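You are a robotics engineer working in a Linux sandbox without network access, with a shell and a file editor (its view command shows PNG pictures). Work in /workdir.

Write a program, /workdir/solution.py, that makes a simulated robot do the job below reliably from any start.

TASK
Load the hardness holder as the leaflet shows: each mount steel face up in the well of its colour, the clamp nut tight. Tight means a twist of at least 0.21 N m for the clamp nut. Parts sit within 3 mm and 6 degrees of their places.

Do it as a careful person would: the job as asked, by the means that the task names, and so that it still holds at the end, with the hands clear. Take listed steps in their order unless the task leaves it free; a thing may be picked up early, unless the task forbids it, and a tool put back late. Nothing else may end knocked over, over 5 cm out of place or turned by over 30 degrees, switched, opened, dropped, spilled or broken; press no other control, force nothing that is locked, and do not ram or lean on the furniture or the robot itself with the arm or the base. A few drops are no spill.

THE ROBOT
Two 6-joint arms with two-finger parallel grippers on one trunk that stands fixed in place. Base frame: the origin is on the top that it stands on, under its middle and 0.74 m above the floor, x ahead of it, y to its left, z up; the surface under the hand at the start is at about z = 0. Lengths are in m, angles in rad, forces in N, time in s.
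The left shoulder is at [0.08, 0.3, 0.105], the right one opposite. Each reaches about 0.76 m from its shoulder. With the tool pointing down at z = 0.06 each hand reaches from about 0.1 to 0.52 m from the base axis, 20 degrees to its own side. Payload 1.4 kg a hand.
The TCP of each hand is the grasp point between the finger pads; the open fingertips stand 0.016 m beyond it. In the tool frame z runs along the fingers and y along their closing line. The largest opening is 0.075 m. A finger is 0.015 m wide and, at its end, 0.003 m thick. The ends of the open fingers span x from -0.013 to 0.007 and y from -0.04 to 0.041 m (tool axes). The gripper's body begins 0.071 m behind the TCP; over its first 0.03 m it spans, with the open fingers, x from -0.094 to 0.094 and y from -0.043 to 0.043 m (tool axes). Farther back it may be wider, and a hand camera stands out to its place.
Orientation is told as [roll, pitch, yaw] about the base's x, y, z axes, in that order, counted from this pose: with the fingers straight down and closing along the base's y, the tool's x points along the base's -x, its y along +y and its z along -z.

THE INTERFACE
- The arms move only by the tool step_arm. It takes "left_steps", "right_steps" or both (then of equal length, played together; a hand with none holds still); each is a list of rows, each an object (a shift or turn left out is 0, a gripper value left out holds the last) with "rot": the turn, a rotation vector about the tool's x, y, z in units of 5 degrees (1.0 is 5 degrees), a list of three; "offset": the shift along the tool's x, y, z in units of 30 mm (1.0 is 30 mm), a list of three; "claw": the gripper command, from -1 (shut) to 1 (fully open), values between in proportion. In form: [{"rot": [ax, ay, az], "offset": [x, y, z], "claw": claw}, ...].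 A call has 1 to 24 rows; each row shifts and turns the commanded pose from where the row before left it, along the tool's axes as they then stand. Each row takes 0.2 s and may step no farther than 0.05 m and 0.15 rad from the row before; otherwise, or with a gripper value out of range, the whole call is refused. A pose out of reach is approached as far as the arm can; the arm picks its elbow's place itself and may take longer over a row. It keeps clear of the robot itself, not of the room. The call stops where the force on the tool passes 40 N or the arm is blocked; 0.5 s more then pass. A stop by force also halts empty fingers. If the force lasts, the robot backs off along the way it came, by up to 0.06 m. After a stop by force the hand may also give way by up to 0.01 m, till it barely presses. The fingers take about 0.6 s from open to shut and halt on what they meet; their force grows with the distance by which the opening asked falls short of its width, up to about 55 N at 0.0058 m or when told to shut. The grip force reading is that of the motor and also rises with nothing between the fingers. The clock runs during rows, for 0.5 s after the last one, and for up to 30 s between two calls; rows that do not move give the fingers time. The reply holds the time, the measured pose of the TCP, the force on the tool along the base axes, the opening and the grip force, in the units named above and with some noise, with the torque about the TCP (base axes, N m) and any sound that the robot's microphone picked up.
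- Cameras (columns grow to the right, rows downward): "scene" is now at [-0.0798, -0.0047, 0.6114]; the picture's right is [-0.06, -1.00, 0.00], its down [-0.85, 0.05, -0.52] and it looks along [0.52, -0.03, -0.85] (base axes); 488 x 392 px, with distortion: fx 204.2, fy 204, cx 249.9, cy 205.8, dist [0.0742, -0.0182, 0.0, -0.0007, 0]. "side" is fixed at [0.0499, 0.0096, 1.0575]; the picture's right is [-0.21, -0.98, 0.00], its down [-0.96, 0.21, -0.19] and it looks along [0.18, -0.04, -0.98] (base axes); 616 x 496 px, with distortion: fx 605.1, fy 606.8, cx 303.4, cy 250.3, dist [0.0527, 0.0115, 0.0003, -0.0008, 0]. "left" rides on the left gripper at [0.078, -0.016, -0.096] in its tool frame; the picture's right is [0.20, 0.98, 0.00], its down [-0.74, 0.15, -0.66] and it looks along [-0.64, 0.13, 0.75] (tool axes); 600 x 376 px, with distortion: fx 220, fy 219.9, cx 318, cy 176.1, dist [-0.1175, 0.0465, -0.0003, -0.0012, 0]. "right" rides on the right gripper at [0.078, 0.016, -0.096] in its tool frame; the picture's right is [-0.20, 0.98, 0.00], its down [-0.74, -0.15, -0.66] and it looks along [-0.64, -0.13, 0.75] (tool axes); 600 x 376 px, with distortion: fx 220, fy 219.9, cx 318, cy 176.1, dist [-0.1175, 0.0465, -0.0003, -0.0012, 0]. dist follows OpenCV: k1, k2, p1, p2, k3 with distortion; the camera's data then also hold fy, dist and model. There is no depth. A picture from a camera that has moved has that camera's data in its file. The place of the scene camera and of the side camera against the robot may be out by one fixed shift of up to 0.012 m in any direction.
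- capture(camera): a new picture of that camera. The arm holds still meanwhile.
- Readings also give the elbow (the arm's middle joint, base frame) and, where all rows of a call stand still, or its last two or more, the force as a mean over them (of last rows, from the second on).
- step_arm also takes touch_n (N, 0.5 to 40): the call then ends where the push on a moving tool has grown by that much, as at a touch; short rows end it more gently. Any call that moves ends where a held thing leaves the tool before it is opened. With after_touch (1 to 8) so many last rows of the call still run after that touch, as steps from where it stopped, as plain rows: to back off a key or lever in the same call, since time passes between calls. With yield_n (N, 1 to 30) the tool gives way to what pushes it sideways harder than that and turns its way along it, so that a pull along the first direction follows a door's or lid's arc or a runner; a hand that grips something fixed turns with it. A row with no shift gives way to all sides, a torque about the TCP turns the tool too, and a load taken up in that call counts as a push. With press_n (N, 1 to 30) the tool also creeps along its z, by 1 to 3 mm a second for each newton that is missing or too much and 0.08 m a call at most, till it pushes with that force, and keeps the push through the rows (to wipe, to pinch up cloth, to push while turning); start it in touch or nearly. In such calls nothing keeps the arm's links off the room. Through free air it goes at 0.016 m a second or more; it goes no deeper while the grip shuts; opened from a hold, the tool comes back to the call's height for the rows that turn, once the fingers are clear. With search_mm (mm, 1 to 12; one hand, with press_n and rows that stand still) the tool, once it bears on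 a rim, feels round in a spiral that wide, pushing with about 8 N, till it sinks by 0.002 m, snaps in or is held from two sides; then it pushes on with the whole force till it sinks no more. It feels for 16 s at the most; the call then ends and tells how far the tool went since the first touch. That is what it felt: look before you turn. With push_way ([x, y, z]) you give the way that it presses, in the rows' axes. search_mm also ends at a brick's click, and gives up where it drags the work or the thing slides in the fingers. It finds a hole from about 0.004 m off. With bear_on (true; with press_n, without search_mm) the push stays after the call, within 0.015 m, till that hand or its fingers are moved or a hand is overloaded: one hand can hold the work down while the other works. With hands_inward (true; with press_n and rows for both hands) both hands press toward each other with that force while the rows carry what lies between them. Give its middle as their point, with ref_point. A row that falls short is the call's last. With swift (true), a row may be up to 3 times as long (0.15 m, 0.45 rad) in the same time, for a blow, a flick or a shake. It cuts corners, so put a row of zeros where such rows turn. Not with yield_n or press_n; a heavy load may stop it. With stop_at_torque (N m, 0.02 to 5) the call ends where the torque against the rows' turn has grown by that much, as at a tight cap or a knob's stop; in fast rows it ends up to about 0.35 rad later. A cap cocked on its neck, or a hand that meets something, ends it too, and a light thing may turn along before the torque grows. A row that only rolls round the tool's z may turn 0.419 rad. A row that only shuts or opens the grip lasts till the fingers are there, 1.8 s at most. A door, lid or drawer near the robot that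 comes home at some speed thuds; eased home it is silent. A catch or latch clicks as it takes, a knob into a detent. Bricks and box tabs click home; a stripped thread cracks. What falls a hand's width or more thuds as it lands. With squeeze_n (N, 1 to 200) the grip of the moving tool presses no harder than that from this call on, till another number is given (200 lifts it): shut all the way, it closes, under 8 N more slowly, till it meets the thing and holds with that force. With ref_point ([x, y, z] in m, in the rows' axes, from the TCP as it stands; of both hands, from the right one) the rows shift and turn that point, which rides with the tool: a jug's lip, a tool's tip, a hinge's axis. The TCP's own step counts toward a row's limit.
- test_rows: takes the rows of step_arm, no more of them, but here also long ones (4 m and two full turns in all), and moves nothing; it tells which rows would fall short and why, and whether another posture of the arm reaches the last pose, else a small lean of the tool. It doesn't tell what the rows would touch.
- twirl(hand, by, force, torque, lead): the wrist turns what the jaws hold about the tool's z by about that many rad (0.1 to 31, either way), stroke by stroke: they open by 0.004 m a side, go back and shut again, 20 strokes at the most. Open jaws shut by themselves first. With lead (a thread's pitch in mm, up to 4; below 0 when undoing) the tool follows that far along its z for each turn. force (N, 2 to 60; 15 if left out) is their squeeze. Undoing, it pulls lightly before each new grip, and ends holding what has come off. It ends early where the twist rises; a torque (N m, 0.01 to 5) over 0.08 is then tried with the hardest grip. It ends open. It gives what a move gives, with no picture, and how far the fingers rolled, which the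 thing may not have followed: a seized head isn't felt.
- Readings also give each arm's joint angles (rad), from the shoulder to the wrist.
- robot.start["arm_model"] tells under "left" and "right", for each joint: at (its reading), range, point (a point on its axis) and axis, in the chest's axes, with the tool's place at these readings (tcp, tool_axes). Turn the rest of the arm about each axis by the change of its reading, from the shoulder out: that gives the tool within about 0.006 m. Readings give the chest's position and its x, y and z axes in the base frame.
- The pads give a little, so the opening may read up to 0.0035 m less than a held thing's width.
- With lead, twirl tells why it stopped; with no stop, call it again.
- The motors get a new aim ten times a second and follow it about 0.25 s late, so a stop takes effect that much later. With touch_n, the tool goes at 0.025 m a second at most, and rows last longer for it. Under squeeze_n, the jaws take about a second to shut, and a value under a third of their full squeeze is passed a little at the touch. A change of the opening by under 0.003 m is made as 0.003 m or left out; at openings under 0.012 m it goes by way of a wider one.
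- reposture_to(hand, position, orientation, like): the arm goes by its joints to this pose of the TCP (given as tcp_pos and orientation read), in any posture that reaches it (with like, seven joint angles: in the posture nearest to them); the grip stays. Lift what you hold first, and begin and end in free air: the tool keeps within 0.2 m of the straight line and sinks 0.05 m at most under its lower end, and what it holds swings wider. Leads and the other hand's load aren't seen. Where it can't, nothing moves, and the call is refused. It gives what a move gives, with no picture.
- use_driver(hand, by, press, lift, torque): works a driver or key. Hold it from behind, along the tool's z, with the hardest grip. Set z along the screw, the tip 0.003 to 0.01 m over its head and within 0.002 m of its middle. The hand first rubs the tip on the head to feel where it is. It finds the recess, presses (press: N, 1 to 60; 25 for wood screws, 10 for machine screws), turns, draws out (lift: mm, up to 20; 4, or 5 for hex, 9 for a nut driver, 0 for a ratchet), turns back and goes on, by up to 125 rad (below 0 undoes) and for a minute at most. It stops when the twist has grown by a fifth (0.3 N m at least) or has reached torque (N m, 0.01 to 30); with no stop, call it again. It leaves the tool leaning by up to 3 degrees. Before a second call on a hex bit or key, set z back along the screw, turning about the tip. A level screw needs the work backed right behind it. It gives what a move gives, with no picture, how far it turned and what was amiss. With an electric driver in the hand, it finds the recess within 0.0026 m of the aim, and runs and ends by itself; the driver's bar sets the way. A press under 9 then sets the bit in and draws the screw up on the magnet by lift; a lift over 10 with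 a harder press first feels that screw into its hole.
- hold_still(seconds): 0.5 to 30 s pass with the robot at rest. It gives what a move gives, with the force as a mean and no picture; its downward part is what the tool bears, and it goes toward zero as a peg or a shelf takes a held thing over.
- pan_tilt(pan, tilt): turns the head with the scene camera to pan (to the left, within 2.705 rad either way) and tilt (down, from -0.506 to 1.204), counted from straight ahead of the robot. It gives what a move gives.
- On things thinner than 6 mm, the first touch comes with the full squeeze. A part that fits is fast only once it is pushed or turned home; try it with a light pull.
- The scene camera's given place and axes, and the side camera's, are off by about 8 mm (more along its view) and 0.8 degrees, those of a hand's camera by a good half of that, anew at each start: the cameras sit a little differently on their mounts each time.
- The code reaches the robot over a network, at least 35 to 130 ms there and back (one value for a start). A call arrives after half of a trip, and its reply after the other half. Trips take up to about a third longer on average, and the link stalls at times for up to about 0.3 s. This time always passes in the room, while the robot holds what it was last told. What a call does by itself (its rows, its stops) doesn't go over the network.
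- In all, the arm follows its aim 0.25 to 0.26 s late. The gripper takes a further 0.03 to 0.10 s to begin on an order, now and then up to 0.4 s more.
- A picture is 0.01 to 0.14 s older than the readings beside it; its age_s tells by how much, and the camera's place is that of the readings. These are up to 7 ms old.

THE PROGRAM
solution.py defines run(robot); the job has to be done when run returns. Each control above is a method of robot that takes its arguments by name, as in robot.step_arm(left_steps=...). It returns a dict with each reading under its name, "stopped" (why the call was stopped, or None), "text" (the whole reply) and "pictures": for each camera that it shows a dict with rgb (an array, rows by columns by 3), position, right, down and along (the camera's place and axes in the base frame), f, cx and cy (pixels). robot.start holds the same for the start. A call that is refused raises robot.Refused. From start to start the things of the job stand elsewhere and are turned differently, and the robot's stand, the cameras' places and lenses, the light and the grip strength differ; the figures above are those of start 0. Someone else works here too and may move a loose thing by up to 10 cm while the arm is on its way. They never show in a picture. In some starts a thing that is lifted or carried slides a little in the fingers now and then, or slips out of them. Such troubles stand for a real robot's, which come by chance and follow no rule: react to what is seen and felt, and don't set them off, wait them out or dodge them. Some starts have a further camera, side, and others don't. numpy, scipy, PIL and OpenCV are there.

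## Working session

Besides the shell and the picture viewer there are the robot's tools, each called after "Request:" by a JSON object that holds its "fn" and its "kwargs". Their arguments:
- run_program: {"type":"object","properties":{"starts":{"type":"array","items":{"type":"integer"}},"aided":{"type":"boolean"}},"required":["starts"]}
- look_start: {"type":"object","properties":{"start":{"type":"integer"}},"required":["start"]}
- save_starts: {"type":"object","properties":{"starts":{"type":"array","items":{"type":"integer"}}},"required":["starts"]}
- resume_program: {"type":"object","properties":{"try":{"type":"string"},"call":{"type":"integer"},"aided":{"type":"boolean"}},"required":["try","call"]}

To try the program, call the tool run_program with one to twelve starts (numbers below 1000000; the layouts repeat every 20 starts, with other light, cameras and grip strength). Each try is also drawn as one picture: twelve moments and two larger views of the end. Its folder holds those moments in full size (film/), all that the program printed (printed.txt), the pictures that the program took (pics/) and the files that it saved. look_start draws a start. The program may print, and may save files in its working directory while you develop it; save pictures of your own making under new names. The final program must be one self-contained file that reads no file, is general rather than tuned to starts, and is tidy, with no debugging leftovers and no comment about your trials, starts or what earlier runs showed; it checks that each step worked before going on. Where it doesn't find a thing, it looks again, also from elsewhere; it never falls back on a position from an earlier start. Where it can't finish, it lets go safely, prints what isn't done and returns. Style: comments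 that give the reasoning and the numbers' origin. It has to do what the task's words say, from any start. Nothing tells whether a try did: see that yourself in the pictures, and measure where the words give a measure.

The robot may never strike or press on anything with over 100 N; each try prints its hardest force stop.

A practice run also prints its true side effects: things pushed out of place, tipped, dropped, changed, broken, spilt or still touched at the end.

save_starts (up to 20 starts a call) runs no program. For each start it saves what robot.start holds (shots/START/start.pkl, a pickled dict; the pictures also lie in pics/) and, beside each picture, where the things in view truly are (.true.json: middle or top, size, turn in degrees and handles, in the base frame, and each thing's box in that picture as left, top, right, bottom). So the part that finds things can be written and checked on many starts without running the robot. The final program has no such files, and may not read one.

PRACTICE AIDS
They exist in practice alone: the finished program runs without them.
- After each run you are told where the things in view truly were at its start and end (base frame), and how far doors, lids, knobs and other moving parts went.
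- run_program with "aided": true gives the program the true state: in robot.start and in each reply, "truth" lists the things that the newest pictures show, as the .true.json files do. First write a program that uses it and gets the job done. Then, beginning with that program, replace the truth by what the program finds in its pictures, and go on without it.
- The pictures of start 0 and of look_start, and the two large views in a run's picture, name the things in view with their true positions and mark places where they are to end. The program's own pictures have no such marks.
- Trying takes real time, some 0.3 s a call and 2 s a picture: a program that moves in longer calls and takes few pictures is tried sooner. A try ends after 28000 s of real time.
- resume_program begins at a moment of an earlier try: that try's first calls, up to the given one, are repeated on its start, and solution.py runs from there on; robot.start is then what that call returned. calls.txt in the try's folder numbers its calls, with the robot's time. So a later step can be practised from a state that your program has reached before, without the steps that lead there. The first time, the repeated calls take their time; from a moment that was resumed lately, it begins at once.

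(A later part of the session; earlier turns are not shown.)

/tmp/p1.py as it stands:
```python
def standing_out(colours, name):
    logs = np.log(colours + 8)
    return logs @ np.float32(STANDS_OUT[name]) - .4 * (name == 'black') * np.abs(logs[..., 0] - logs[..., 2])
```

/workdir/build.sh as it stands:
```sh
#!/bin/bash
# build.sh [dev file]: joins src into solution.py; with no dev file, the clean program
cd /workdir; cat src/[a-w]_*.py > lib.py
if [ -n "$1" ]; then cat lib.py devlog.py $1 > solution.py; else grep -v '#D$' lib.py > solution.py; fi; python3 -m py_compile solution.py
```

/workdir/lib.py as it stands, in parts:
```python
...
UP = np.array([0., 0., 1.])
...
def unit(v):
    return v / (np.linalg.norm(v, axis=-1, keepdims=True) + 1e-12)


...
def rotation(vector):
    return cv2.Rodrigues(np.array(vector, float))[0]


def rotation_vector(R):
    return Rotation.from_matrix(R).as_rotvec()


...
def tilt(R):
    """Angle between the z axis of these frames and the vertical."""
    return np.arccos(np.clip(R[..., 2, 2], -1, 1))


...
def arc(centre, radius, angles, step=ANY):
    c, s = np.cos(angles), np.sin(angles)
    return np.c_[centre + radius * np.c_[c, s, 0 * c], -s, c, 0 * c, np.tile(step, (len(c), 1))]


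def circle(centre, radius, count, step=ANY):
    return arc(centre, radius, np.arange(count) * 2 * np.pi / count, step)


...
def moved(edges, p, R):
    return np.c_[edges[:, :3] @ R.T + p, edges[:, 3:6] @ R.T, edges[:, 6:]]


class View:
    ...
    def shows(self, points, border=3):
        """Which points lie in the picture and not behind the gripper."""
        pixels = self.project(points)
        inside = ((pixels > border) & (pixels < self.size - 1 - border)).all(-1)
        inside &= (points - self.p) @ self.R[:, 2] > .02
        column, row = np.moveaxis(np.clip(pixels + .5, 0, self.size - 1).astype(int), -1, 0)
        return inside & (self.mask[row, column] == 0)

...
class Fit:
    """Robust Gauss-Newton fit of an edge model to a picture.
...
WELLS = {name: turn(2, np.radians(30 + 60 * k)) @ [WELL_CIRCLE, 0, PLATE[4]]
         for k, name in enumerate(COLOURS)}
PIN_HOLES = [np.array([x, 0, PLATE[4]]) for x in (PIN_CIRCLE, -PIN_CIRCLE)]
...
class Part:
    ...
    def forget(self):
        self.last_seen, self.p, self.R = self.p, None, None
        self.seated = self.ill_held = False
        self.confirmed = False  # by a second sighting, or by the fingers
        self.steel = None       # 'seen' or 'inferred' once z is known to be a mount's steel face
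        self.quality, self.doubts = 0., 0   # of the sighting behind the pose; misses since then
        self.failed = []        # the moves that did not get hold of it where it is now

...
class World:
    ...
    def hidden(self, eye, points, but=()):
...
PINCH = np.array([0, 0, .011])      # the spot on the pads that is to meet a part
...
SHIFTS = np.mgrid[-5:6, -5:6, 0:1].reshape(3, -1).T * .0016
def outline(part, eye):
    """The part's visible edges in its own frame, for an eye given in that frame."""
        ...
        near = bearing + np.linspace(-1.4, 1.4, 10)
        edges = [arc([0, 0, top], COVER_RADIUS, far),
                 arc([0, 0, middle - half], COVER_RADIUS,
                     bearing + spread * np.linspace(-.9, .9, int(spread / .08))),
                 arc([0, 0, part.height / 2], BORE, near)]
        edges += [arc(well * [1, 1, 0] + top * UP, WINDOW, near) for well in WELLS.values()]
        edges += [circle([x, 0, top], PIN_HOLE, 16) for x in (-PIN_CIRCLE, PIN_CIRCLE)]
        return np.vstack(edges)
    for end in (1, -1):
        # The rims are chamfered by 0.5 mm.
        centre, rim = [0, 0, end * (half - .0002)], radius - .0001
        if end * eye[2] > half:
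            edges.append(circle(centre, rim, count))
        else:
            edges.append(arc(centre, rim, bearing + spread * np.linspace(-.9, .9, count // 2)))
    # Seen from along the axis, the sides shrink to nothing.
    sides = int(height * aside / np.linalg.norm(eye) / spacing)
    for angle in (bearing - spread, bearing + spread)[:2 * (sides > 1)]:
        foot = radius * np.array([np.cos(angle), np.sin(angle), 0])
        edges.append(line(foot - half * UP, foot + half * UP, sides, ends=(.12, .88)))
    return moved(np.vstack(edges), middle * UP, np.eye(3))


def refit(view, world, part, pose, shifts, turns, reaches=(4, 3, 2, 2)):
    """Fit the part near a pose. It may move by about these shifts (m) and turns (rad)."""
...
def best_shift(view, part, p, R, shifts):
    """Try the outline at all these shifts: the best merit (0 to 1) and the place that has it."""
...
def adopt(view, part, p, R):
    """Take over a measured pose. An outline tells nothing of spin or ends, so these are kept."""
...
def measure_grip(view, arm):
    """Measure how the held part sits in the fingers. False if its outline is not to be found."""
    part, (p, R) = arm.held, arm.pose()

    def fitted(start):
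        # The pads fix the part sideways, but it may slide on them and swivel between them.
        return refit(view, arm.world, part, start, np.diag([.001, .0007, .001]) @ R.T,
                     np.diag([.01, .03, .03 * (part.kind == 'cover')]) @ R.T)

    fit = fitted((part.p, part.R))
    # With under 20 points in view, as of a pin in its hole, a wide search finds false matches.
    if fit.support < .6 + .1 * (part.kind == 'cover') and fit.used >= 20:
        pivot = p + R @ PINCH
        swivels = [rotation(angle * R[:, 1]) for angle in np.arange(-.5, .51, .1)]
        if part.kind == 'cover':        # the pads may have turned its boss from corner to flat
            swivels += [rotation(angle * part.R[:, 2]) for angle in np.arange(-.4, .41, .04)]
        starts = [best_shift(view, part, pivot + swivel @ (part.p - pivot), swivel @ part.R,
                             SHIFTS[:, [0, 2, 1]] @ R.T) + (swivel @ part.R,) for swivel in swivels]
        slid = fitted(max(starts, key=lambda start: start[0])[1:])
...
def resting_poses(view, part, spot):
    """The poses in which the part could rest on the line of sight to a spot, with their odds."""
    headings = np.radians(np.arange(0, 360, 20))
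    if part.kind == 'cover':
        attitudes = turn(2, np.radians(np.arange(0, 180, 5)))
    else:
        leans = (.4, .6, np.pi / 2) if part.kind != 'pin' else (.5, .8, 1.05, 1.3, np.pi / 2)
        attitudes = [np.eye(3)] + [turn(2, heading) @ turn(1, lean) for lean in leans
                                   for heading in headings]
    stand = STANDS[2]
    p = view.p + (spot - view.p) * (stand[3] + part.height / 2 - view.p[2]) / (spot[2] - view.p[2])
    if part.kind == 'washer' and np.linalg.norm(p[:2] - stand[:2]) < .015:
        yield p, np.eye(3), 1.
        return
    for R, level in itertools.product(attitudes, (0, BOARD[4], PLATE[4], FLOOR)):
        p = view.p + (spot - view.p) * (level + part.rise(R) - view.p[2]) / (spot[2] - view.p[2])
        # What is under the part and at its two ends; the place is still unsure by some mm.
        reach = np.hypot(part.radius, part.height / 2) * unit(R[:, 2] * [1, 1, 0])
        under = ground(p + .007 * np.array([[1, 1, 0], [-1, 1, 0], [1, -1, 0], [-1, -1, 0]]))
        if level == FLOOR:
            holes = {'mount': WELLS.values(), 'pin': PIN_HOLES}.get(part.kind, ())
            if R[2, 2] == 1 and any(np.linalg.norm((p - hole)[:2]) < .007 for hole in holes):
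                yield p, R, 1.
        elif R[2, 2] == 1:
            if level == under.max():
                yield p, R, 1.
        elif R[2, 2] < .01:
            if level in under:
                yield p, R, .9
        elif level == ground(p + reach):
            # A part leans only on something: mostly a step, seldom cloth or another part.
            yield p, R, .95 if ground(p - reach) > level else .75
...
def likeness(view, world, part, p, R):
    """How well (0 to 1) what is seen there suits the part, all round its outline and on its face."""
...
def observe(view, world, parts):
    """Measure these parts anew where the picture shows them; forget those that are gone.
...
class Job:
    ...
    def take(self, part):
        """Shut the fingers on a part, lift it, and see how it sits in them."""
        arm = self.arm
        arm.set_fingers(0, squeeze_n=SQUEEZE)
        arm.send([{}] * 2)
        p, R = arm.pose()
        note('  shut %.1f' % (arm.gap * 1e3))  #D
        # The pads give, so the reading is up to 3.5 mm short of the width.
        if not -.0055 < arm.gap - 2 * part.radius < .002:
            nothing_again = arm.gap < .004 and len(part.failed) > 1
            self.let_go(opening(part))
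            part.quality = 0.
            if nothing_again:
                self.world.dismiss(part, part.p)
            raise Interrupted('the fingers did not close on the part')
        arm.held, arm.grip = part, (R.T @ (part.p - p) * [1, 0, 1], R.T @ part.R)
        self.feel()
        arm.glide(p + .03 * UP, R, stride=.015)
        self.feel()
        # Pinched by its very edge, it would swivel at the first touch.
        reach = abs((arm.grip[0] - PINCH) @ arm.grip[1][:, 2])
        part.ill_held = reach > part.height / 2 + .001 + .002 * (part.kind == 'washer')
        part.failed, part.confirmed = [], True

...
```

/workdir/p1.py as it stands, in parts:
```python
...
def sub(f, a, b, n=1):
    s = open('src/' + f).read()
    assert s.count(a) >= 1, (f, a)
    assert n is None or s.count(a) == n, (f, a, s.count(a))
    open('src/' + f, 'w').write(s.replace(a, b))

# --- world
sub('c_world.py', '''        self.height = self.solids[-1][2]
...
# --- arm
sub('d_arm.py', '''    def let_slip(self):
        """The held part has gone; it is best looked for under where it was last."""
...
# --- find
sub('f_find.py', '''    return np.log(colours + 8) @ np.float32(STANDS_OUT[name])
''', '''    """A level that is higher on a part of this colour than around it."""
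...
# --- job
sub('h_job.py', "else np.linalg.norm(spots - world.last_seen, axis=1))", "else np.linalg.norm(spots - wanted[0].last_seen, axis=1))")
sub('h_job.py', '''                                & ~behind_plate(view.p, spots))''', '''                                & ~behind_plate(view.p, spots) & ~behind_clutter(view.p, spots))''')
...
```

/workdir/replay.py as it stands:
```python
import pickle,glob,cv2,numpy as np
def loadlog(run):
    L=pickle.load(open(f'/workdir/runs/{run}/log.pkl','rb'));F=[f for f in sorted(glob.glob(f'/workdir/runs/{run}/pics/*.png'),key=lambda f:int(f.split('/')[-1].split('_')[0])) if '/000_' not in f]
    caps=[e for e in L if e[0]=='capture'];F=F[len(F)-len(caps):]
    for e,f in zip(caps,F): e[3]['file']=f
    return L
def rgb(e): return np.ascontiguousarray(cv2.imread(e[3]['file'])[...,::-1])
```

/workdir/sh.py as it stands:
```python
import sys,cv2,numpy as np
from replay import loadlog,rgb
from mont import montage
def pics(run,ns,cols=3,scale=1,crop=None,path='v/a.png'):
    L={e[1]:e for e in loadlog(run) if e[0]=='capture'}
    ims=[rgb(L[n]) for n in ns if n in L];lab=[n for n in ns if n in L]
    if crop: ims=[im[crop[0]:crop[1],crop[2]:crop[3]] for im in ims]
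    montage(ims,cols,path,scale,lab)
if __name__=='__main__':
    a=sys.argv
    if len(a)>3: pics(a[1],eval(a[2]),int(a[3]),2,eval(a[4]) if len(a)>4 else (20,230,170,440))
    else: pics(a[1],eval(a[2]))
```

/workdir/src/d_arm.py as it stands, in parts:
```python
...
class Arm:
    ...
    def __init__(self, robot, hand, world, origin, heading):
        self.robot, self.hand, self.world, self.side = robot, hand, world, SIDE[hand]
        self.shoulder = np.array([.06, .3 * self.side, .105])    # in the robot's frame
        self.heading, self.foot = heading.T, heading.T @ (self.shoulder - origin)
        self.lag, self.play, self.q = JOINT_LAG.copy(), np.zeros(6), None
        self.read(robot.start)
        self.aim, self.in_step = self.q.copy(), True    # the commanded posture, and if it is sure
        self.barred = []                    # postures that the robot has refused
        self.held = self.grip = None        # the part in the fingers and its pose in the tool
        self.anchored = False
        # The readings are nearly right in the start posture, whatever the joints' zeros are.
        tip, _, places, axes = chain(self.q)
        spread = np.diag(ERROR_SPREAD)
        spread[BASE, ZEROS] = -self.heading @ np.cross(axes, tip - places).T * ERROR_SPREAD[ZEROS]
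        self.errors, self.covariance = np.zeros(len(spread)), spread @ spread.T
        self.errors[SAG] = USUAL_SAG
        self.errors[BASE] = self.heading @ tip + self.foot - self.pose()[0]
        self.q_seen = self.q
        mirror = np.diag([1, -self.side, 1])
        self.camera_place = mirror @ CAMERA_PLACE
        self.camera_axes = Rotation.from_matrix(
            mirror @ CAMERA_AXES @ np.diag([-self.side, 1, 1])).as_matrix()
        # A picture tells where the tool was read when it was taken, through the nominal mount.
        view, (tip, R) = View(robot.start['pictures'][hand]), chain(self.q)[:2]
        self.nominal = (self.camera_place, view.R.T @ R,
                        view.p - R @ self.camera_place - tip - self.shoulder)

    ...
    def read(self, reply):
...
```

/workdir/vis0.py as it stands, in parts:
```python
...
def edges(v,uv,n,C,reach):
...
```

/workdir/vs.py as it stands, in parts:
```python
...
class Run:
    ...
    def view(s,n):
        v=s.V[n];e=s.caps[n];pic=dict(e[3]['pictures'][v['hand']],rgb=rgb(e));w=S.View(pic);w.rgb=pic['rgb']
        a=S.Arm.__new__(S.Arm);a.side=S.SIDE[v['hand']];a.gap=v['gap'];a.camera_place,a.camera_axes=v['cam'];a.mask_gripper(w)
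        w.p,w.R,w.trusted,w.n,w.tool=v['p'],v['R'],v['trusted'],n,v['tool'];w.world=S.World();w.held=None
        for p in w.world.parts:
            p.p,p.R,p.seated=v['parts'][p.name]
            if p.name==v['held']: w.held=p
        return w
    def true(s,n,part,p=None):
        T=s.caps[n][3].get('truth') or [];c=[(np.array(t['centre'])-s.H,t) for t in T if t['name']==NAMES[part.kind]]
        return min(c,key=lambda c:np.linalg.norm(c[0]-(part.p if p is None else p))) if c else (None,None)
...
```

```bash
cd /workdir; cat > t31.py <<'E'
"""replay the grip measurements of logged runs with the current lib"""
import sys,glob,collections,multiprocessing as mp
from vs import *
import lib as S
class A:
    def pose(s): return s.tool
def seqs(run):
    R=Run(run);ns=sorted(R.V);out=[];cur=[]
    for n in ns:
        h=R.V[n]['held']
        if h and cur and R.V[cur[-1]]['held']==h: cur.append(n)
        else:
            if cur: out.append(cur)
            cur=[n] if h else []
    return R,out
def one(run):
    R,Q=seqs(run);rows=[]
    for q in Q[:24]:
        a=A();part=None
        for k,n in enumerate(q[:16]):
            v=R.view(n);a.tool=p,T=v.tool;a.world=v.world;h=v.held
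            if part is None:
                a.grip=(T.T@(h.p-p),T.T@h.R);a.first_grip=None;steel='seen'
            h.p,h.R=p+T@a.grip[0],T@a.grip[1];h.steel=steel;a.held=part=h
            S.measure_grip(v,a)
            c,t=R.true(n,h)
            if c is None: continue
            rows.append((run,n,h.kind,k,(h.p-c)*1e3,np.degrees(S.tilt(h.R)),t['tilt'],a.last_fit.support,np.linalg.norm(h.p[:2])<.075))
    return rows
if __name__=='__main__':
    runs=[r[5:] for r in sorted(glob.glob('runs/019_*')+glob.glob('runs/020_*')) if not r.endswith(('63','72'))]
    with mp.Pool(2) as P: rows=sum(P.map(one,runs),[])
    pickle.dump(rows,open('v/t31.pkl','wb'));D=collections.defaultdict(list);np.set_printoptions(precision=2)
    for r in rows:
        if r[8]: D[r[2],r[3]>6].append(np.r_[r[4],abs(r[5]-min(r[6],180-r[6]))])
    for k in sorted(D):
        E=np.array(D[k]);h=np.hypot(E[:,0],E[:,1]);print(k,len(E),'xy rms %.2f >1.5: %.3f'%(np.sqrt(np.mean(np.minimum(h,3)**2)),np.mean(h>1.5)),'z %.2f+-%.2f >2.5: %.3f'%(E[:,2].mean(),E[:,2].std(),np.mean(abs(E[:,2])>2.5)),'tilt>5: %d'%(E[:,3]>5).sum())
E
export OMP_NUM_THREADS=1 OPENBLAS_NUM_THREADS=1; time python3 t31.py
```

```text
('cover', False) 85 xy rms 0.97 >1.5: 0.118 z 0.27+-0.39 >2.5: 0.000 tilt>5: 0
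('cover', True) 48 xy rms 0.77 >1.5: 0.062 z 0.15+-0.41 >2.5: 0.000 tilt>5: 0
('mount', False) 590 xy rms 0.83 >1.5: 0.044 z -0.95+-0.77 >2.5: 0.020 tilt>5: 1
('mount', True) 269 xy rms 0.99 >1.5: 0.123 z -1.00+-0.82 >2.5: 0.019 tilt>5: 4
('nut', False) 85 xy rms 0.84 >1.5: 0.012 z 0.11+-0.56 >2.5: 0.000 tilt>5: 0
('nut', True) 31 xy rms 0.94 >1.5: 0.032 z 0.05+-0.49 >2.5: 0.000 tilt>5: 0
('pin', False) 199 xy rms 1.15 >1.5: 0.206 z -1.01+-1.02 >2.5: 0.045 tilt>5: 0
('pin', True) 110 xy rms 1.45 >1.5: 0.409 z -1.81+-0.99 >2.5: 0.291 tilt>5: 0
('washer', False) 85 xy rms 0.79 >1.5: 0.024 z -0.28+-0.84 >2.5: 0.012 tilt>5: 5
('washer', True) 32 xy rms 0.93 >1.5: 0.094 z -0.18+-0.98 >2.5: 0.000 tilt>5: 2
real	0m28.282s
user	0m43.574s
sys	0m6.789s
```

```bash
cd /workdir; cat > t32.py <<'E'
import sys,os
from t31 import *
from lib import *
import lib as S
def make(pull,sx,sy,sz,first,shrink,swpen):
  def measure_grip(view, arm):
    part, (p, R) = arm.held, arm.pose()
    if not hasattr(part,'_s'):
        part._s=1; part.solids=[(m,r-shrink*(part.kind in('pin','mount')),h) for m,r,h in part.solids]
    def fitted(start, shifts):
        return refit(view, arm.world, part, start, shifts, np.diag([.01, .03, .03 * (part.kind == 'cover')]) @ R.T)
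    iso=np.diag([.001, .0007, .001]) @ R.T
    if arm.first_grip is None:
        fit = fitted((part.p, part.R), np.diag([.001,.001,first if view.trusted else .001]) if first else iso)
    else:
        fit = fitted((p+R@(arm.grip[0]+pull*(arm.first_grip-arm.grip[0])), part.R), np.diag([sx,sy,sz])@R.T)
    new=arm.first_grip is None
    if fit.support < .6 + .1 * (part.kind == 'cover') and fit.used >= 20:
        pivot = p + R @ PINCH
        swivels = [rotation(angle * R[:, 1]) for angle in np.arange(-.5, .51, .1)]
        if part.kind == 'cover':
            swivels += [rotation(angle * part.R[:, 2]) for angle in np.arange(-.4, .41, .04)]
        starts = [best_shift(view, part, pivot + swivel @ (part.p - pivot), swivel @ part.R, SHIFTS[:, [0, 2, 1]] @ R.T) + (swivel @ part.R,) for swivel in swivels]
        slid = fitted(max(starts, key=lambda start: start[0]-swpen*np.linalg.norm(rotation_vector(start[2]@part.R.T)))[1:], iso)
        if slid.support > max(fit.support + .12, .5) and slid.used >= 20: fit=slid;new=True
    arm.last_fit = fit
    if fit.support < .35: return False
    if part.kind != 'cover' and fit.R[:, 2] @ part.R[:, 2] > np.cos(.07):
        fit.p, fit.R = fit.p + part.height / 2 * (part.R - fit.R)[:, 2], part.R
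    adopt(view, part, fit.p, fit.R)
    arm.grip = R.T @ (part.p - p), R.T @ part.R
    if new: arm.first_grip=arm.grip[0]
    return True
  return measure_grip
runs=[r[5:] for r in sorted(glob.glob('runs/019_*')+glob.glob('runs/020_*')) if not r.endswith(('63','72'))]
for arg in sys.argv[1:]:
    S.measure_grip=make(*eval(arg))
    with mp.Pool(2) as P: rows=sum(P.map(one,runs),[])
    pickle.dump(rows,open('v/t31.pkl','wb'));D=collections.defaultdict(list);print(arg)
    for r in rows:
        if r[8] and r[3]>1: D[r[2]].append(np.r_[r[4],abs(r[5]-min(r[6],180-r[6]))])
    for k in sorted(D):
        E=np.array(D[k]);h=np.hypot(E[:,0],E[:,1]);print('  ',k,len(E),'xy rms %.2f >1.5: %.3f'%(np.sqrt(np.mean(np.minimum(h,3)**2)),np.mean(h>1.5)),'z %.2f+-%.2f >2.5: %.3f'%(E[:,2].mean(),E[:,2].std(),np.mean(abs(E[:,2])>2.5)),'tilt>5: %d'%(E[:,3]>5).sum())
E
export OMP_NUM_THREADS=1 OPENBLAS_NUM_THREADS=1; time python3 t32.py '(0,1e-3,7e-4,1e-3,0,0,0)' '(1,1e-3,7e-4,1e-3,0,0,0)' '(.5,1e-3,7e-4,1e-3,0,0,0)' '(1,1e-3,7e-4,1e-3,3e-4,0,0)' '(1,5e-4,5e-4,5e-4,3e-4,0,0)' '(.5,1e-3,7e-4,1e-3,0,1e-4,0)' '(1,1e-3,7e-4,1e-3,3e-4,1e-4,.1)'
```

```text
(0,1e-3,7e-4,1e-3,0,0,0)
   cover 133 xy rms 0.90 >1.5: 0.098 z 0.23+-0.40 >2.5: 0.000 tilt>5: 0
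   mount 857 xy rms 0.88 >1.5: 0.069 z -0.97+-0.79 >2.5: 0.020 tilt>5: 5
   nut 116 xy rms 0.87 >1.5: 0.017 z 0.10+-0.54 >2.5: 0.000 tilt>5: 0
   pin 307 xy rms 1.25 >1.5: 0.274 z -1.30+-1.08 >2.5: 0.134 tilt>5: 0
   washer 117 xy rms 0.83 >1.5: 0.043 z -0.25+-0.88 >2.5: 0.009 tilt>5: 7
(1,1e-3,7e-4,1e-3,0,0,0)
   cover 133 xy rms 0.89 >1.5: 0.098 z 0.22+-0.40 >2.5: 0.000 tilt>5: 0
   mount 857 xy rms 0.81 >1.5: 0.054 z -0.77+-0.76 >2.5: 0.011 tilt>5: 0
   nut 116 xy rms 0.90 >1.5: 0.043 z -0.02+-0.56 >2.5: 0.000 tilt>5: 0
   pin 308 xy rms 1.05 >1.5: 0.140 z -0.99+-0.92 >2.5: 0.058 tilt>5: 0
   washer 117 xy rms 0.81 >1.5: 0.034 z -0.48+-0.58 >2.5: 0.000 tilt>5: 0
(.5,1e-3,7e-4,1e-3,0,0,0)
   cover 133 xy rms 0.89 >1.5: 0.098 z 0.22+-0.40 >2.5: 0.000 tilt>5: 0
   mount 857 xy rms 0.84 >1.5: 0.058 z -0.80+-0.76 >2.5: 0.011 tilt>5: 5
   nut 116 xy rms 0.88 >1.5: 0.034 z 0.01+-0.53 >2.5: 0.000 tilt>5: 0
   pin 308 xy rms 1.04 >1.5: 0.136 z -1.00+-0.90 >2.5: 0.039 tilt>5: 0
   washer 117 xy rms 0.80 >1.5: 0.026 z -0.45+-0.59 >2.5: 0.000 tilt>5: 0
(1,1e-3,7e-4,1e-3,3e-4,0,0)
   cover 133 xy rms 0.89 >1.5: 0.098 z 0.22+-0.40 >2.5: 0.000 tilt>5: 0
   mount 857 xy rms 0.86 >1.5: 0.063 z -0.80+-0.84 >2.5: 0.019 tilt>5: 0
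   nut 116 xy rms 1.03 >1.5: 0.121 z -0.12+-0.55 >2.5: 0.000 tilt>5: 0
   pin 308 xy rms 1.08 >1.5: 0.136 z -1.05+-0.92 >2.5: 0.065 tilt>5: 0
   washer 117 xy rms 0.79 >1.5: 0.026 z -0.44+-0.56 >2.5: 0.000 tilt>5: 0
(1,5e-4,5e-4,5e-4,3e-4,0,0)
   cover 133 xy rms 0.89 >1.5: 0.090 z 0.21+-0.40 >2.5: 0.000 tilt>5: 0
   mount 857 xy rms 0.89 >1.5: 0.074 z -0.84+-0.89 >2.5: 0.030 tilt>5: 1
   nut 116 xy rms 1.10 >1.5: 0.147 z -0.18+-0.59 >2.5: 0.000 tilt>5: 0
   pin 308 xy rms 1.07 >1.5: 0.120 z -0.79+-1.47 >2.5: 0.068 tilt>5: 6
   washer 117 xy rms 0.82 >1.5: 0.026 z -0.32+-0.85 >2.5: 0.017 tilt>5: 16
(.5,1e-3,7e-4,1e-3,0,1e-4,0)
   cover 133 xy rms 0.89 >1.5: 0.098 z 0.22+-0.40 >2.5: 0.000 tilt>5: 0
   mount 857 xy rms 0.72 >1.5: 0.041 z -0.62+-0.71 >2.5: 0.011 tilt>5: 0
   nut 116 xy rms 0.88 >1.5: 0.034 z 0.01+-0.53 >2.5: 0.000 tilt>5: 0
   pin 307 xy rms 1.03 >1.5: 0.114 z -1.03+-0.89 >2.5: 0.052 tilt>5: 0
   washer 117 xy rms 0.80 >1.5: 0.026 z -0.45+-0.59 >2.5: 0.000 tilt>5: 0
(1,1e-3,7e-4,1e-3,3e-4,1e-4,.1)
   cover 133 xy rms 0.89 >1.5: 0.098 z 0.22+-0.40 >2.5: 0.000 tilt>5: 0
   mount 857 xy rms 0.78 >1.5: 0.051 z -0.68+-0.76 >2.5: 0.011 tilt>5: 0
   nut 116 xy rms 1.03 >1.5: 0.121 z -0.12+-0.55 >2.5: 0.000 tilt>5: 0
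   pin 308 xy rms 1.02 >1.5: 0.107 z -1.05+-0.89 >2.5: 0.062 tilt>5: 0
   washer 117 xy rms 0.79 >1.5: 0.026 z -0.44+-0.56 >2.5: 0.000 tilt>5: 0
real	3m12.498s
user	5m19.681s
sys	0m48.675s
```

```bash
cd /workdir; cat > t33.py <<'E'
"""shape of pins and mounts: mean radial and axial offsets of their edges in held views"""
from t31 import *
from lib import *
runs=[r[5:] for r in sorted(glob.glob('runs/019_*')+glob.glob('runs/020_*')) if not r.endswith(('63','72'))]
def two(run):
    R=Run(run);out=[]
    for n in sorted(R.V):
        if R.V[n]['held'] or not R.V[n]['trusted']: continue
        v=None
        for name,(p,Rm,seated) in R.V[n]['parts'].items():
            if p is None or seated or not ('pin' in name or 'mount' in name) or abs(Rm[2,2])<.999 or np.linalg.norm(p-R.V[n]['p'])>.19 or np.linalg.norm(p[:2])>.2: continue
            v=v or R.view(n);part=[x for x in v.world.parts if x.name==name][0];c,t=R.true(n,part)
            if c is None or np.linalg.norm(c-p)>.003 or t['tilt']%180>1: continue
            p=np.r_[p[:2],c[2]];E=outline(part,v.p-p);h=part.height/2
            top=E[:,2]>h-.0003;bot=E[:,2]<-h+.0003;side=~top&~bot;rad=unit(E[:,:3]*[1,1,0])
            far=top&(rad@(v.p-p)<0)
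            def model(z):
                e=E.copy();e[:,:3]+=p+[.002*z[0],.002*z[1],0]
                e[:,:3]+=1e-3*(rad*(z[2]*top+z[3]*side+z[3]*bot)[:,None]+UP*(z[4]*bot)[:,None]);return e
            free=~v.world.hidden(v.p,E[:,:3]+p,[part])
            f=Fit(v,model,5,(3,2,2),lambda pts:v.shows(pts)&free)
            if f.support>.7 and f.in_view>.7: out.append((part.kind,part.colour,f.z[2:]))
    return out
with mp.Pool(2) as P: rows=sum(P.map(two,runs),[])
np.set_printoptions(precision=2)
for k in sorted({r[:2] for r in rows}):
    Z=np.array([r[2] for r in rows if r[:2]==k]);print(k,len(Z),'top r, side r, bottom z',np.median(Z,0),Z.std(0))
E
export OMP_NUM_THREADS=1 OPENBLAS_NUM_THREADS=1; time python3 t33.py
```

```text
('mount', 'black') 30 top r, side r, bottom z [-0.02 -0.37  0.34] [0.25 0.2  0.26]
('mount', 'blue') 27 top r, side r, bottom z [ 0.02 -0.27  0.23] [0.22 0.17 0.25]
('mount', 'green') 36 top r, side r, bottom z [-0.22 -0.21  0.16] [0.32 0.25 0.19]
('mount', 'red') 52 top r, side r, bottom z [-0.02 -0.26  0.36] [0.25 0.16 0.22]
('mount', 'white') 43 top r, side r, bottom z [ 0.14 -0.04  0.27] [0.19 0.15 0.3 ]
('mount', 'yellow') 40 top r, side r, bottom z [ 0.04 -0.14  0.23] [0.25 0.14 0.26]
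('pin', 'brass') 177 top r, side r, bottom z [ 0.05 -0.27  0.19] [0.34 0.19 0.22]
real	0m7.336s
user	0m10.611s
sys	0m1.337s
```

```bash
cd /workdir; cp -r src src_v3; cat > p4.py <<'E'
exec(open('p1.py').read().split('# --- world')[0])
sub('e_track', '''    for end in (1, -1):
        # The rims are chamfered by 0.5 mm.
        centre, rim = [0, 0, end * (half - .0002)], radius - .0001
        if end * eye[2] > half:
            edges.append(circle(centre, rim, count))
        else:
            edges.append(arc(centre, rim, bearing + spread * np.linspace(-.9, .9, count // 2)))
''', '''    # The rims are chamfered by 0.5 mm, and a smooth side fades 0.25 mm inside its silhouette.
    fade = .00025 * (part.kind in ('mount', 'pin'))
    for end in (1, -1):
        if end * eye[2] > half:
            edges.append(circle([0, 0, end * (half - .0002)], radius - .0001, count))
        else:
            edges.append(arc([0, 0, end * (half - .0002 - fade)], radius - .0001 - fade,
                             bearing + spread * np.linspace(-.9, .9, count // 2)))
''')
sub('e_track', "foot = radius * np.array([np.cos(angle), np.sin(angle), 0])", "foot = (radius - fade) * np.array([np.cos(angle), np.sin(angle), 0])")
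E
head -12 p1.py; python3 p4.py; ./build.sh empty.py; export OMP_NUM_THREADS=1 OPENBLAS_NUM_THREADS=1; python3 t32.py '(0,1e-3,7e-4,1e-3,0,0,0)' '(1,1e-3,7e-4,1e-3,0,0,0)' '(.5,1e-3,7e-4,1e-3,0,0,0)' '(1,15e-4,10e-4,15e-4,0,0,.1)'
```

```text
import re
def sub(f, a, b, n=1):
    s = open('src/' + f).read()
    assert s.count(a) >= 1, (f, a)
    assert n is None or s.count(a) == n, (f, a, s.count(a))
    open('src/' + f, 'w').write(s.replace(a, b))

# --- world
sub('c_world.py', '''        self.height = self.solids[-1][2]
        self.forget()

    def forget(self):
(0,1e-3,7e-4,1e-3,0,0,0)
   cover 133 xy rms 0.90 >1.5: 0.098 z 0.23+-0.40 >2.5: 0.000 tilt>5: 0
   mount 857 xy rms 0.88 >1.5: 0.069 z -0.97+-0.79 >2.5: 0.020 tilt>5: 5
   nut 116 xy rms 0.87 >1.5: 0.017 z 0.10+-0.54 >2.5: 0.000 tilt>5: 0
   pin 307 xy rms 1.25 >1.5: 0.274 z -1.30+-1.08 >2.5: 0.134 tilt>5: 0
   washer 117 xy rms 0.83 >1.5: 0.043 z -0.25+-0.88 >2.5: 0.009 tilt>5: 7
(1,1e-3,7e-4,1e-3,0,0,0)
   cover 133 xy rms 0.89 >1.5: 0.098 z 0.22+-0.40 >2.5: 0.000 tilt>5: 0
   mount 857 xy rms 0.81 >1.5: 0.054 z -0.77+-0.76 >2.5: 0.011 tilt>5: 0
   nut 116 xy rms 0.90 >1.5: 0.043 z -0.02+-0.56 >2.5: 0.000 tilt>5: 0
   pin 308 xy rms 1.05 >1.5: 0.140 z -0.99+-0.92 >2.5: 0.058 tilt>5: 0
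   washer 117 xy rms 0.81 >1.5: 0.034 z -0.48+-0.58 >2.5: 0.000 tilt>5: 0
(.5,1e-3,7e-4,1e-3,0,0,0)
   cover 133 xy rms 0.89 >1.5: 0.098 z 0.22+-0.40 >2.5: 0.000 tilt>5: 0
   mount 857 xy rms 0.84 >1.5: 0.058 z -0.80+-0.76 >2.5: 0.011 tilt>5: 5
   nut 116 xy rms 0.88 >1.5: 0.034 z 0.01+-0.53 >2.5: 0.000 tilt>5: 0
   pin 308 xy rms 1.04 >1.5: 0.136 z -1.00+-0.90 >2.5: 0.039 tilt>5: 0
   washer 117 xy rms 0.80 >1.5: 0.026 z -0.45+-0.59 >2.5: 0.000 tilt>5: 0
(1,15e-4,10e-4,15e-4,0,0,.1)
   cover 133 xy rms 0.89 >1.5: 0.098 z 0.22+-0.40 >2.5: 0.000 tilt>5: 0
   mount 857 xy rms 0.81 >1.5: 0.054 z -0.77+-0.74 >2.5: 0.012 tilt>5: 0
   nut 116 xy rms 0.87 >1.5: 0.026 z 0.04+-0.52 >2.5: 0.000 tilt>5: 0
   pin 308 xy rms 1.06 >1.5: 0.149 z -1.03+-0.88 >2.5: 0.045 tilt>5: 4
   washer 117 xy rms 0.82 >1.5: 0.043 z -0.45+-0.61 >2.5: 0.000 tilt>5: 0Traceback (most recent call last):
  File "/workdir/p4.py", line 2, in <module>
    sub('e_track', '''    for end in (1, -1):
    ~~~^^^^^^^^^^^^^^^^^^^^^^^^^^^^^^^^^^^^^^
            # The rims are chamfered by 0.5 mm.
            ^^^^^^^^^^^^^^^^^^^^^^^^^^^^^^^^^^^
    ...<12 lines>...
                                 bearing + spread * np.linspace(-.9, .9, count // 2)))
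                                 ^^^^^^^^^^^^^^^^^^^^^^^^^^^^^^^^^^^^^^^^^^^^^^^^^^^^^
    ''')
    ^^^^
  File "<string>", line 3, in sub
FileNotFoundError: [Errno 2] No such file or directory: 'src/e_track'
```

```bash
cd /workdir; sed -i "s/'e_track'/'e_track.py'/" p4.py; python3 p4.py && ./build.sh empty.py; export OMP_NUM_THREADS=1 OPENBLAS_NUM_THREADS=1; python3 t32.py '(0,1e-3,7e-4,1e-3,0,0,0)' '(1,1e-3,7e-4,1e-3,0,0,0)' '(.5,1e-3,7e-4,1e-3,0,0,0)'
```

```text
(0,1e-3,7e-4,1e-3,0,0,0)
   cover 133 xy rms 0.90 >1.5: 0.098 z 0.23+-0.40 >2.5: 0.000 tilt>5: 0
   mount 857 xy rms 0.66 >1.5: 0.026 z -0.37+-1.06 >2.5: 0.021 tilt>5: 1
   nut 116 xy rms 0.87 >1.5: 0.017 z 0.10+-0.54 >2.5: 0.000 tilt>5: 0
   pin 309 xy rms 0.86 >1.5: 0.068 z -1.23+-0.79 >2.5: 0.052 tilt>5: 0
   washer 117 xy rms 0.83 >1.5: 0.043 z -0.25+-0.88 >2.5: 0.009 tilt>5: 7
(1,1e-3,7e-4,1e-3,0,0,0)
   cover 133 xy rms 0.89 >1.5: 0.098 z 0.22+-0.40 >2.5: 0.000 tilt>5: 0
   mount 857 xy rms 0.70 >1.5: 0.047 z -0.57+-0.83 >2.5: 0.016 tilt>5: 1
   nut 116 xy rms 0.90 >1.5: 0.043 z -0.02+-0.56 >2.5: 0.000 tilt>5: 0
   pin 309 xy rms 0.80 >1.5: 0.058 z -0.97+-0.80 >2.5: 0.042 tilt>5: 0
   washer 117 xy rms 0.81 >1.5: 0.034 z -0.48+-0.58 >2.5: 0.000 tilt>5: 0
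(.5,1e-3,7e-4,1e-3,0,0,0)
   cover 133 xy rms 0.89 >1.5: 0.098 z 0.22+-0.40 >2.5: 0.000 tilt>5: 0
   mount 857 xy rms 0.69 >1.5: 0.040 z -0.55+-0.86 >2.5: 0.022 tilt>5: 6
   nut 116 xy rms 0.88 >1.5: 0.034 z 0.01+-0.53 >2.5: 0.000 tilt>5: 0
   pin 309 xy rms 0.80 >1.5: 0.055 z -1.03+-0.78 >2.5: 0.042 tilt>5: 0
   washer 117 xy rms 0.80 >1.5: 0.026 z -0.45+-0.59 >2.5: 0.000 tilt>5: 0
```

```bash
cd /workdir; python3 sh.py 020_start98 '[91,98,101,103,876,880]' 3 '(40,280,130,470)'; python3 - <<'E'
import cv2
im=cv2.imread('/workdir/v/a.png');print(im.shape);cv2.imwrite('/workdir/v/a.png',cv2.resize(im,None,fx=.8,fy=.8,interpolation=cv2.INTER_AREA))
E
```

```text
(960, 2040, 3)
```

View /workdir/v/a.png

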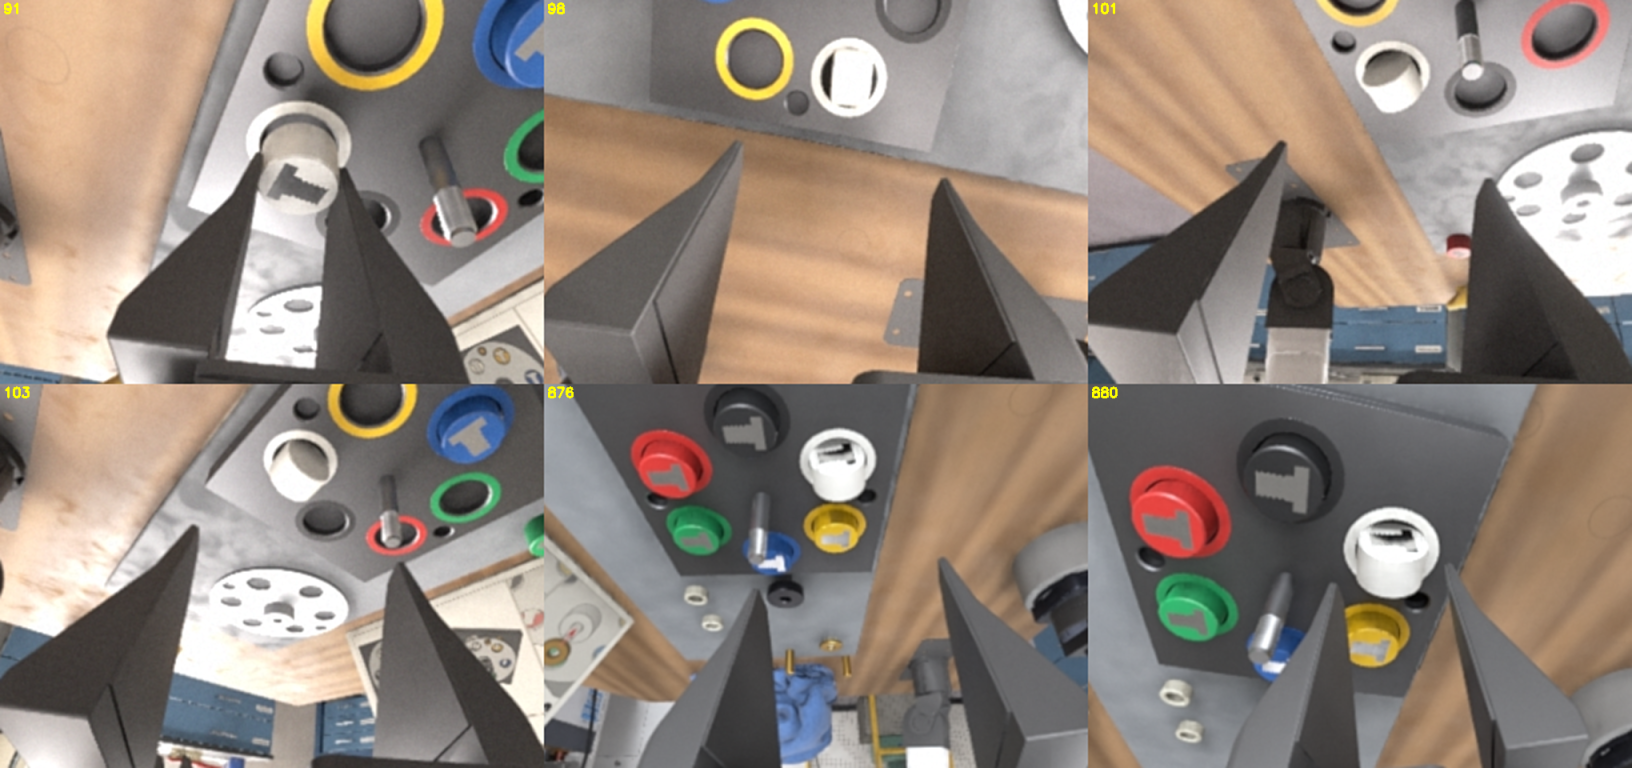

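```bash
cd /workdir; cat > p5.py <<'E'
exec(open('p1.py').read().split('# --- world')[0])
# grip anchored
sub('e_track.py', '''    fit = fitted((part.p, part.R))
''', '''    # Along the line of sight a fit is biased by some tenths of a mm. So that this does not add up,
    # every fit starts from the same place in the fingers until the part has plainly moved.
    fit = fitted((part.p if arm.taken_at is None else p + R @ arm.taken_at, part.R))
''')
sub('e_track.py', '''    arm.grip = R.T @ (part.p - p), R.T @ part.R
    return True
''', '''    arm.grip = R.T @ (part.p - p), R.T @ part.R
    if arm.taken_at is None or np.linalg.norm(arm.grip[0] - arm.taken_at) > .0013:
        arm.taken_at = arm.grip[0]
    return True
''')
sub('d_arm.py', '''        self.held = self.grip = None        # the part in the fingers and its pose in the tool
''', '''        self.held = self.grip = None        # the part in the fingers and its pose in the tool
        self.taken_at = None                # its place in the tool as first measured
''')
sub('h_job.py', '''        arm.held, arm.grip = part, (R.T @ (part.p - p) * [1, 0, 1], R.T @ part.R)
''', '''        arm.held, arm.taken_at = part, None
        arm.grip = R.T @ (part.p - p) * [1, 0, 1], R.T @ part.R
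''')
# poses in a well
sub('f_find.py', '''        leans = (.4, .6, np.pi / 2) if part.kind != 'pin' else (.5, .8, 1.05, 1.3, np.pi / 2)
''', '''        leans = (.3, .5, .8, 1.2, np.pi / 2) if part.kind != 'pin' else (.5, .8, 1.05, 1.3, np.pi / 2)
''')
sub('f_find.py', '''            holes = {'mount': WELLS.values(), 'pin': PIN_HOLES}.get(part.kind, ())
            if R[2, 2] == 1 and any(np.linalg.norm((p - hole)[:2]) < .007 for hole in holes):
                yield p, R, 1.
''', '''            # A mount that falls into a well may stand, lean or lie in it.
            holes = {'mount': WELLS.values(), 'pin': PIN_HOLES * (R[2, 2] == 1).item()}
            if any(np.linalg.norm((p - hole)[:2]) < .012 for hole in holes.get(part.kind, ())):
                yield p, R, 1. if R[2, 2] == 1 else .9
''')
E
python3 p5.py; sed -i 's/a.first_grip=None/a.taken_at=None/' t31.py; ./build.sh empty.py; export OMP_NUM_THREADS=1 OPENBLAS_NUM_THREADS=1; python3 t31.py
cat > t34.py <<'E'
import sys,time
from vs import *
from lib import *
R=Run(sys.argv[1]);name=sys.argv[2];lo,hi=map(int,sys.argv[3:5])
for n in sorted(R.V):
    if not lo<=n<=hi or R.V[n]['held']: continue
    v=R.view(n);w=v.world;part=[p for p in w.parts if p.name.startswith(name)][0];part.forget()
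    c=np.array(eval(sys.argv[5]))*1e-3
    if not v.shows(c,10) or np.linalg.norm(c-v.p)>.33: continue
    t=time.time();fits=[f for f in observe(v,w,[]) if f.like==(part.kind,part.colour)]
    print(n,'d %.2f'%np.linalg.norm(c-v.p),'%.1fs'%(time.time()-t),' | '.join('%s T%.0f h%.0f sup %.2f like %.2f sc %.2f'%(f.p*1e3,np.degrees(tilt(f.R)),np.degrees(np.arctan2(f.R[1,2],f.R[0,2])),f.support,likeness(v,w,part,f.p,f.R),f.score) for f in sorted(fits,key=lambda f:-f.score)[:2]))
E
python3 t34.py 020_start98 white 94 140 '[-46,-27,37]'; python3 t34.py 020_start98 white 381 440 '[-46,-27,37]'
```

```text
('cover', False) 85 xy rms 0.96 >1.5: 0.118 z 0.27+-0.38 >2.5: 0.000 tilt>5: 0
('cover', True) 48 xy rms 0.75 >1.5: 0.062 z 0.14+-0.42 >2.5: 0.000 tilt>5: 0
('mount', False) 590 xy rms 0.67 >1.5: 0.032 z -0.59+-0.84 >2.5: 0.020 tilt>5: 0
('mount', True) 269 xy rms 0.78 >1.5: 0.078 z -0.50+-0.78 >2.5: 0.007 tilt>5: 1
('nut', False) 85 xy rms 0.90 >1.5: 0.059 z -0.02+-0.61 >2.5: 0.000 tilt>5: 0
('nut', True) 31 xy rms 0.91 >1.5: 0.000 z -0.04+-0.38 >2.5: 0.000 tilt>5: 0
('pin', False) 201 xy rms 0.82 >1.5: 0.065 z -0.87+-0.82 >2.5: 0.045 tilt>5: 0
('pin', True) 110 xy rms 0.85 >1.5: 0.064 z -1.12+-0.74 >2.5: 0.036 tilt>5: 0
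('washer', False) 85 xy rms 0.78 >1.5: 0.012 z -0.49+-0.55 >2.5: 0.000 tilt>5: 0
('washer', True) 32 xy rms 0.87 >1.5: 0.094 z -0.47+-0.64 >2.5: 0.000 tilt>5: 0
98 d 0.21 1.0s [  40.  -146.1   27.9] T48 h177 sup 0.38 like 0.57 sc 0.16 | [ -54.5 -297.5   20. ] T0 h0 sup 0.50 like 0.31 sc 0.15
101 d 0.21 1.1s [-46.6 -27.4  37. ] T90 h96 sup 0.74 like 0.60 sc 0.22 | [-44.6 -20.5  44.9] T90 h95 sup 0.69 like 0.55 sc 0.19
103 d 0.21 1.1s [  35.6 -142.4   25.1] T27 h-61 sup 0.53 like 0.61 sc 0.24 | [-50.7 -20.9  45. ] T90 h97 sup 0.74 like 0.55 sc 0.20
105 d 0.25 1.0s [-45.3 -30.4  40. ] T0 h0 sup 0.60 like 0.76 sc 0.25 | [  42.9 -144.7   27.9] T47 h178 sup 0.42 like 0.67 sc 0.20
107 d 0.24 0.9s [-76.7 241.8  17.7] T75 h179 sup 0.55 like 0.47 sc 0.25 | [-76.4 297.8  17.9] T75 h179 sup 0.47 like 0.54 sc 0.24
109 d 0.25 1.0s [-41.6 -22.1  40. ] T0 h0 sup 0.62 like 0.59 sc 0.20 | [  28.1 -156.1   27.9] T47 h-159 sup 0.42 like 0.44 sc 0.14
112 d 0.27 1.0s [  87.1 -170.2   25. ] T90 h40 sup 0.46 like 0.65 sc 0.21 | [  44.8 -151.2   20. ] T0 h0 sup 0.32 like 0.59 sc 0.19
115 d 0.26 1.1s [-40.7 -30.2  40. ] T0 h0 sup 0.60 like 0.81 sc 0.26 | [  47.4 -150.2   20. ] T0 h0 sup 0.32 like 0.61 sc 0.19
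117 d 0.27 0.9s [-75.6 298.   25. ] T90 h-0 sup 0.36 like 0.53 sc 0.17 | [-46.8 -22.   45. ] T90 h95 sup 0.80 like 0.38 sc 0.15
392 d 0.30 1.0s [-45.  -27.3  40. ] T0 h0 sup 0.52 like 0.47 sc 0.13 | [-42.4 -27.   37.9] T30 h17 sup 0.65 like 0.43 sc 0.12
398 d 0.25 0.9s [-79.7 228.5  25. ] T90 h-180 sup 0.52 like 0.43 sc 0.20 | [-47.1 -31.1  40. ] T0 h0 sup 0.52 like 0.68 sc 0.20
404 d 0.23 1.0s [-53.6 -28.1  37.9] T33 h-99 sup 0.66 like 0.54 sc 0.18 | [ -76.7 -109.2   14.1] T17 h-160 sup 0.47 like 0.37 sc 0.16
422 d 0.28 1.2s [-54.1 -28.4  38.3] T32 h-98 sup 0.70 like 0.72 sc 0.25 | [-46.1 -29.   37.8] T34 h164 sup 0.67 like 0.75 sc 0.25
426 d 0.23 1.1s [ -0.5 -54.4  32. ] T0 h0 sup 0.78 like 0.57 sc 0.39 | [ 193.6 -183.3   16.3] T30 h1 sup 0.80 like 0.57 sc 0.34
428 d 0.31 1.1s [-49.8 -31.   39.8] T46 h-160 sup 0.73 like 0.73 sc 0.26 | [-51.7 -29.1  39.8] T44 h-140 sup 0.72 like 0.59 sc 0.21
```

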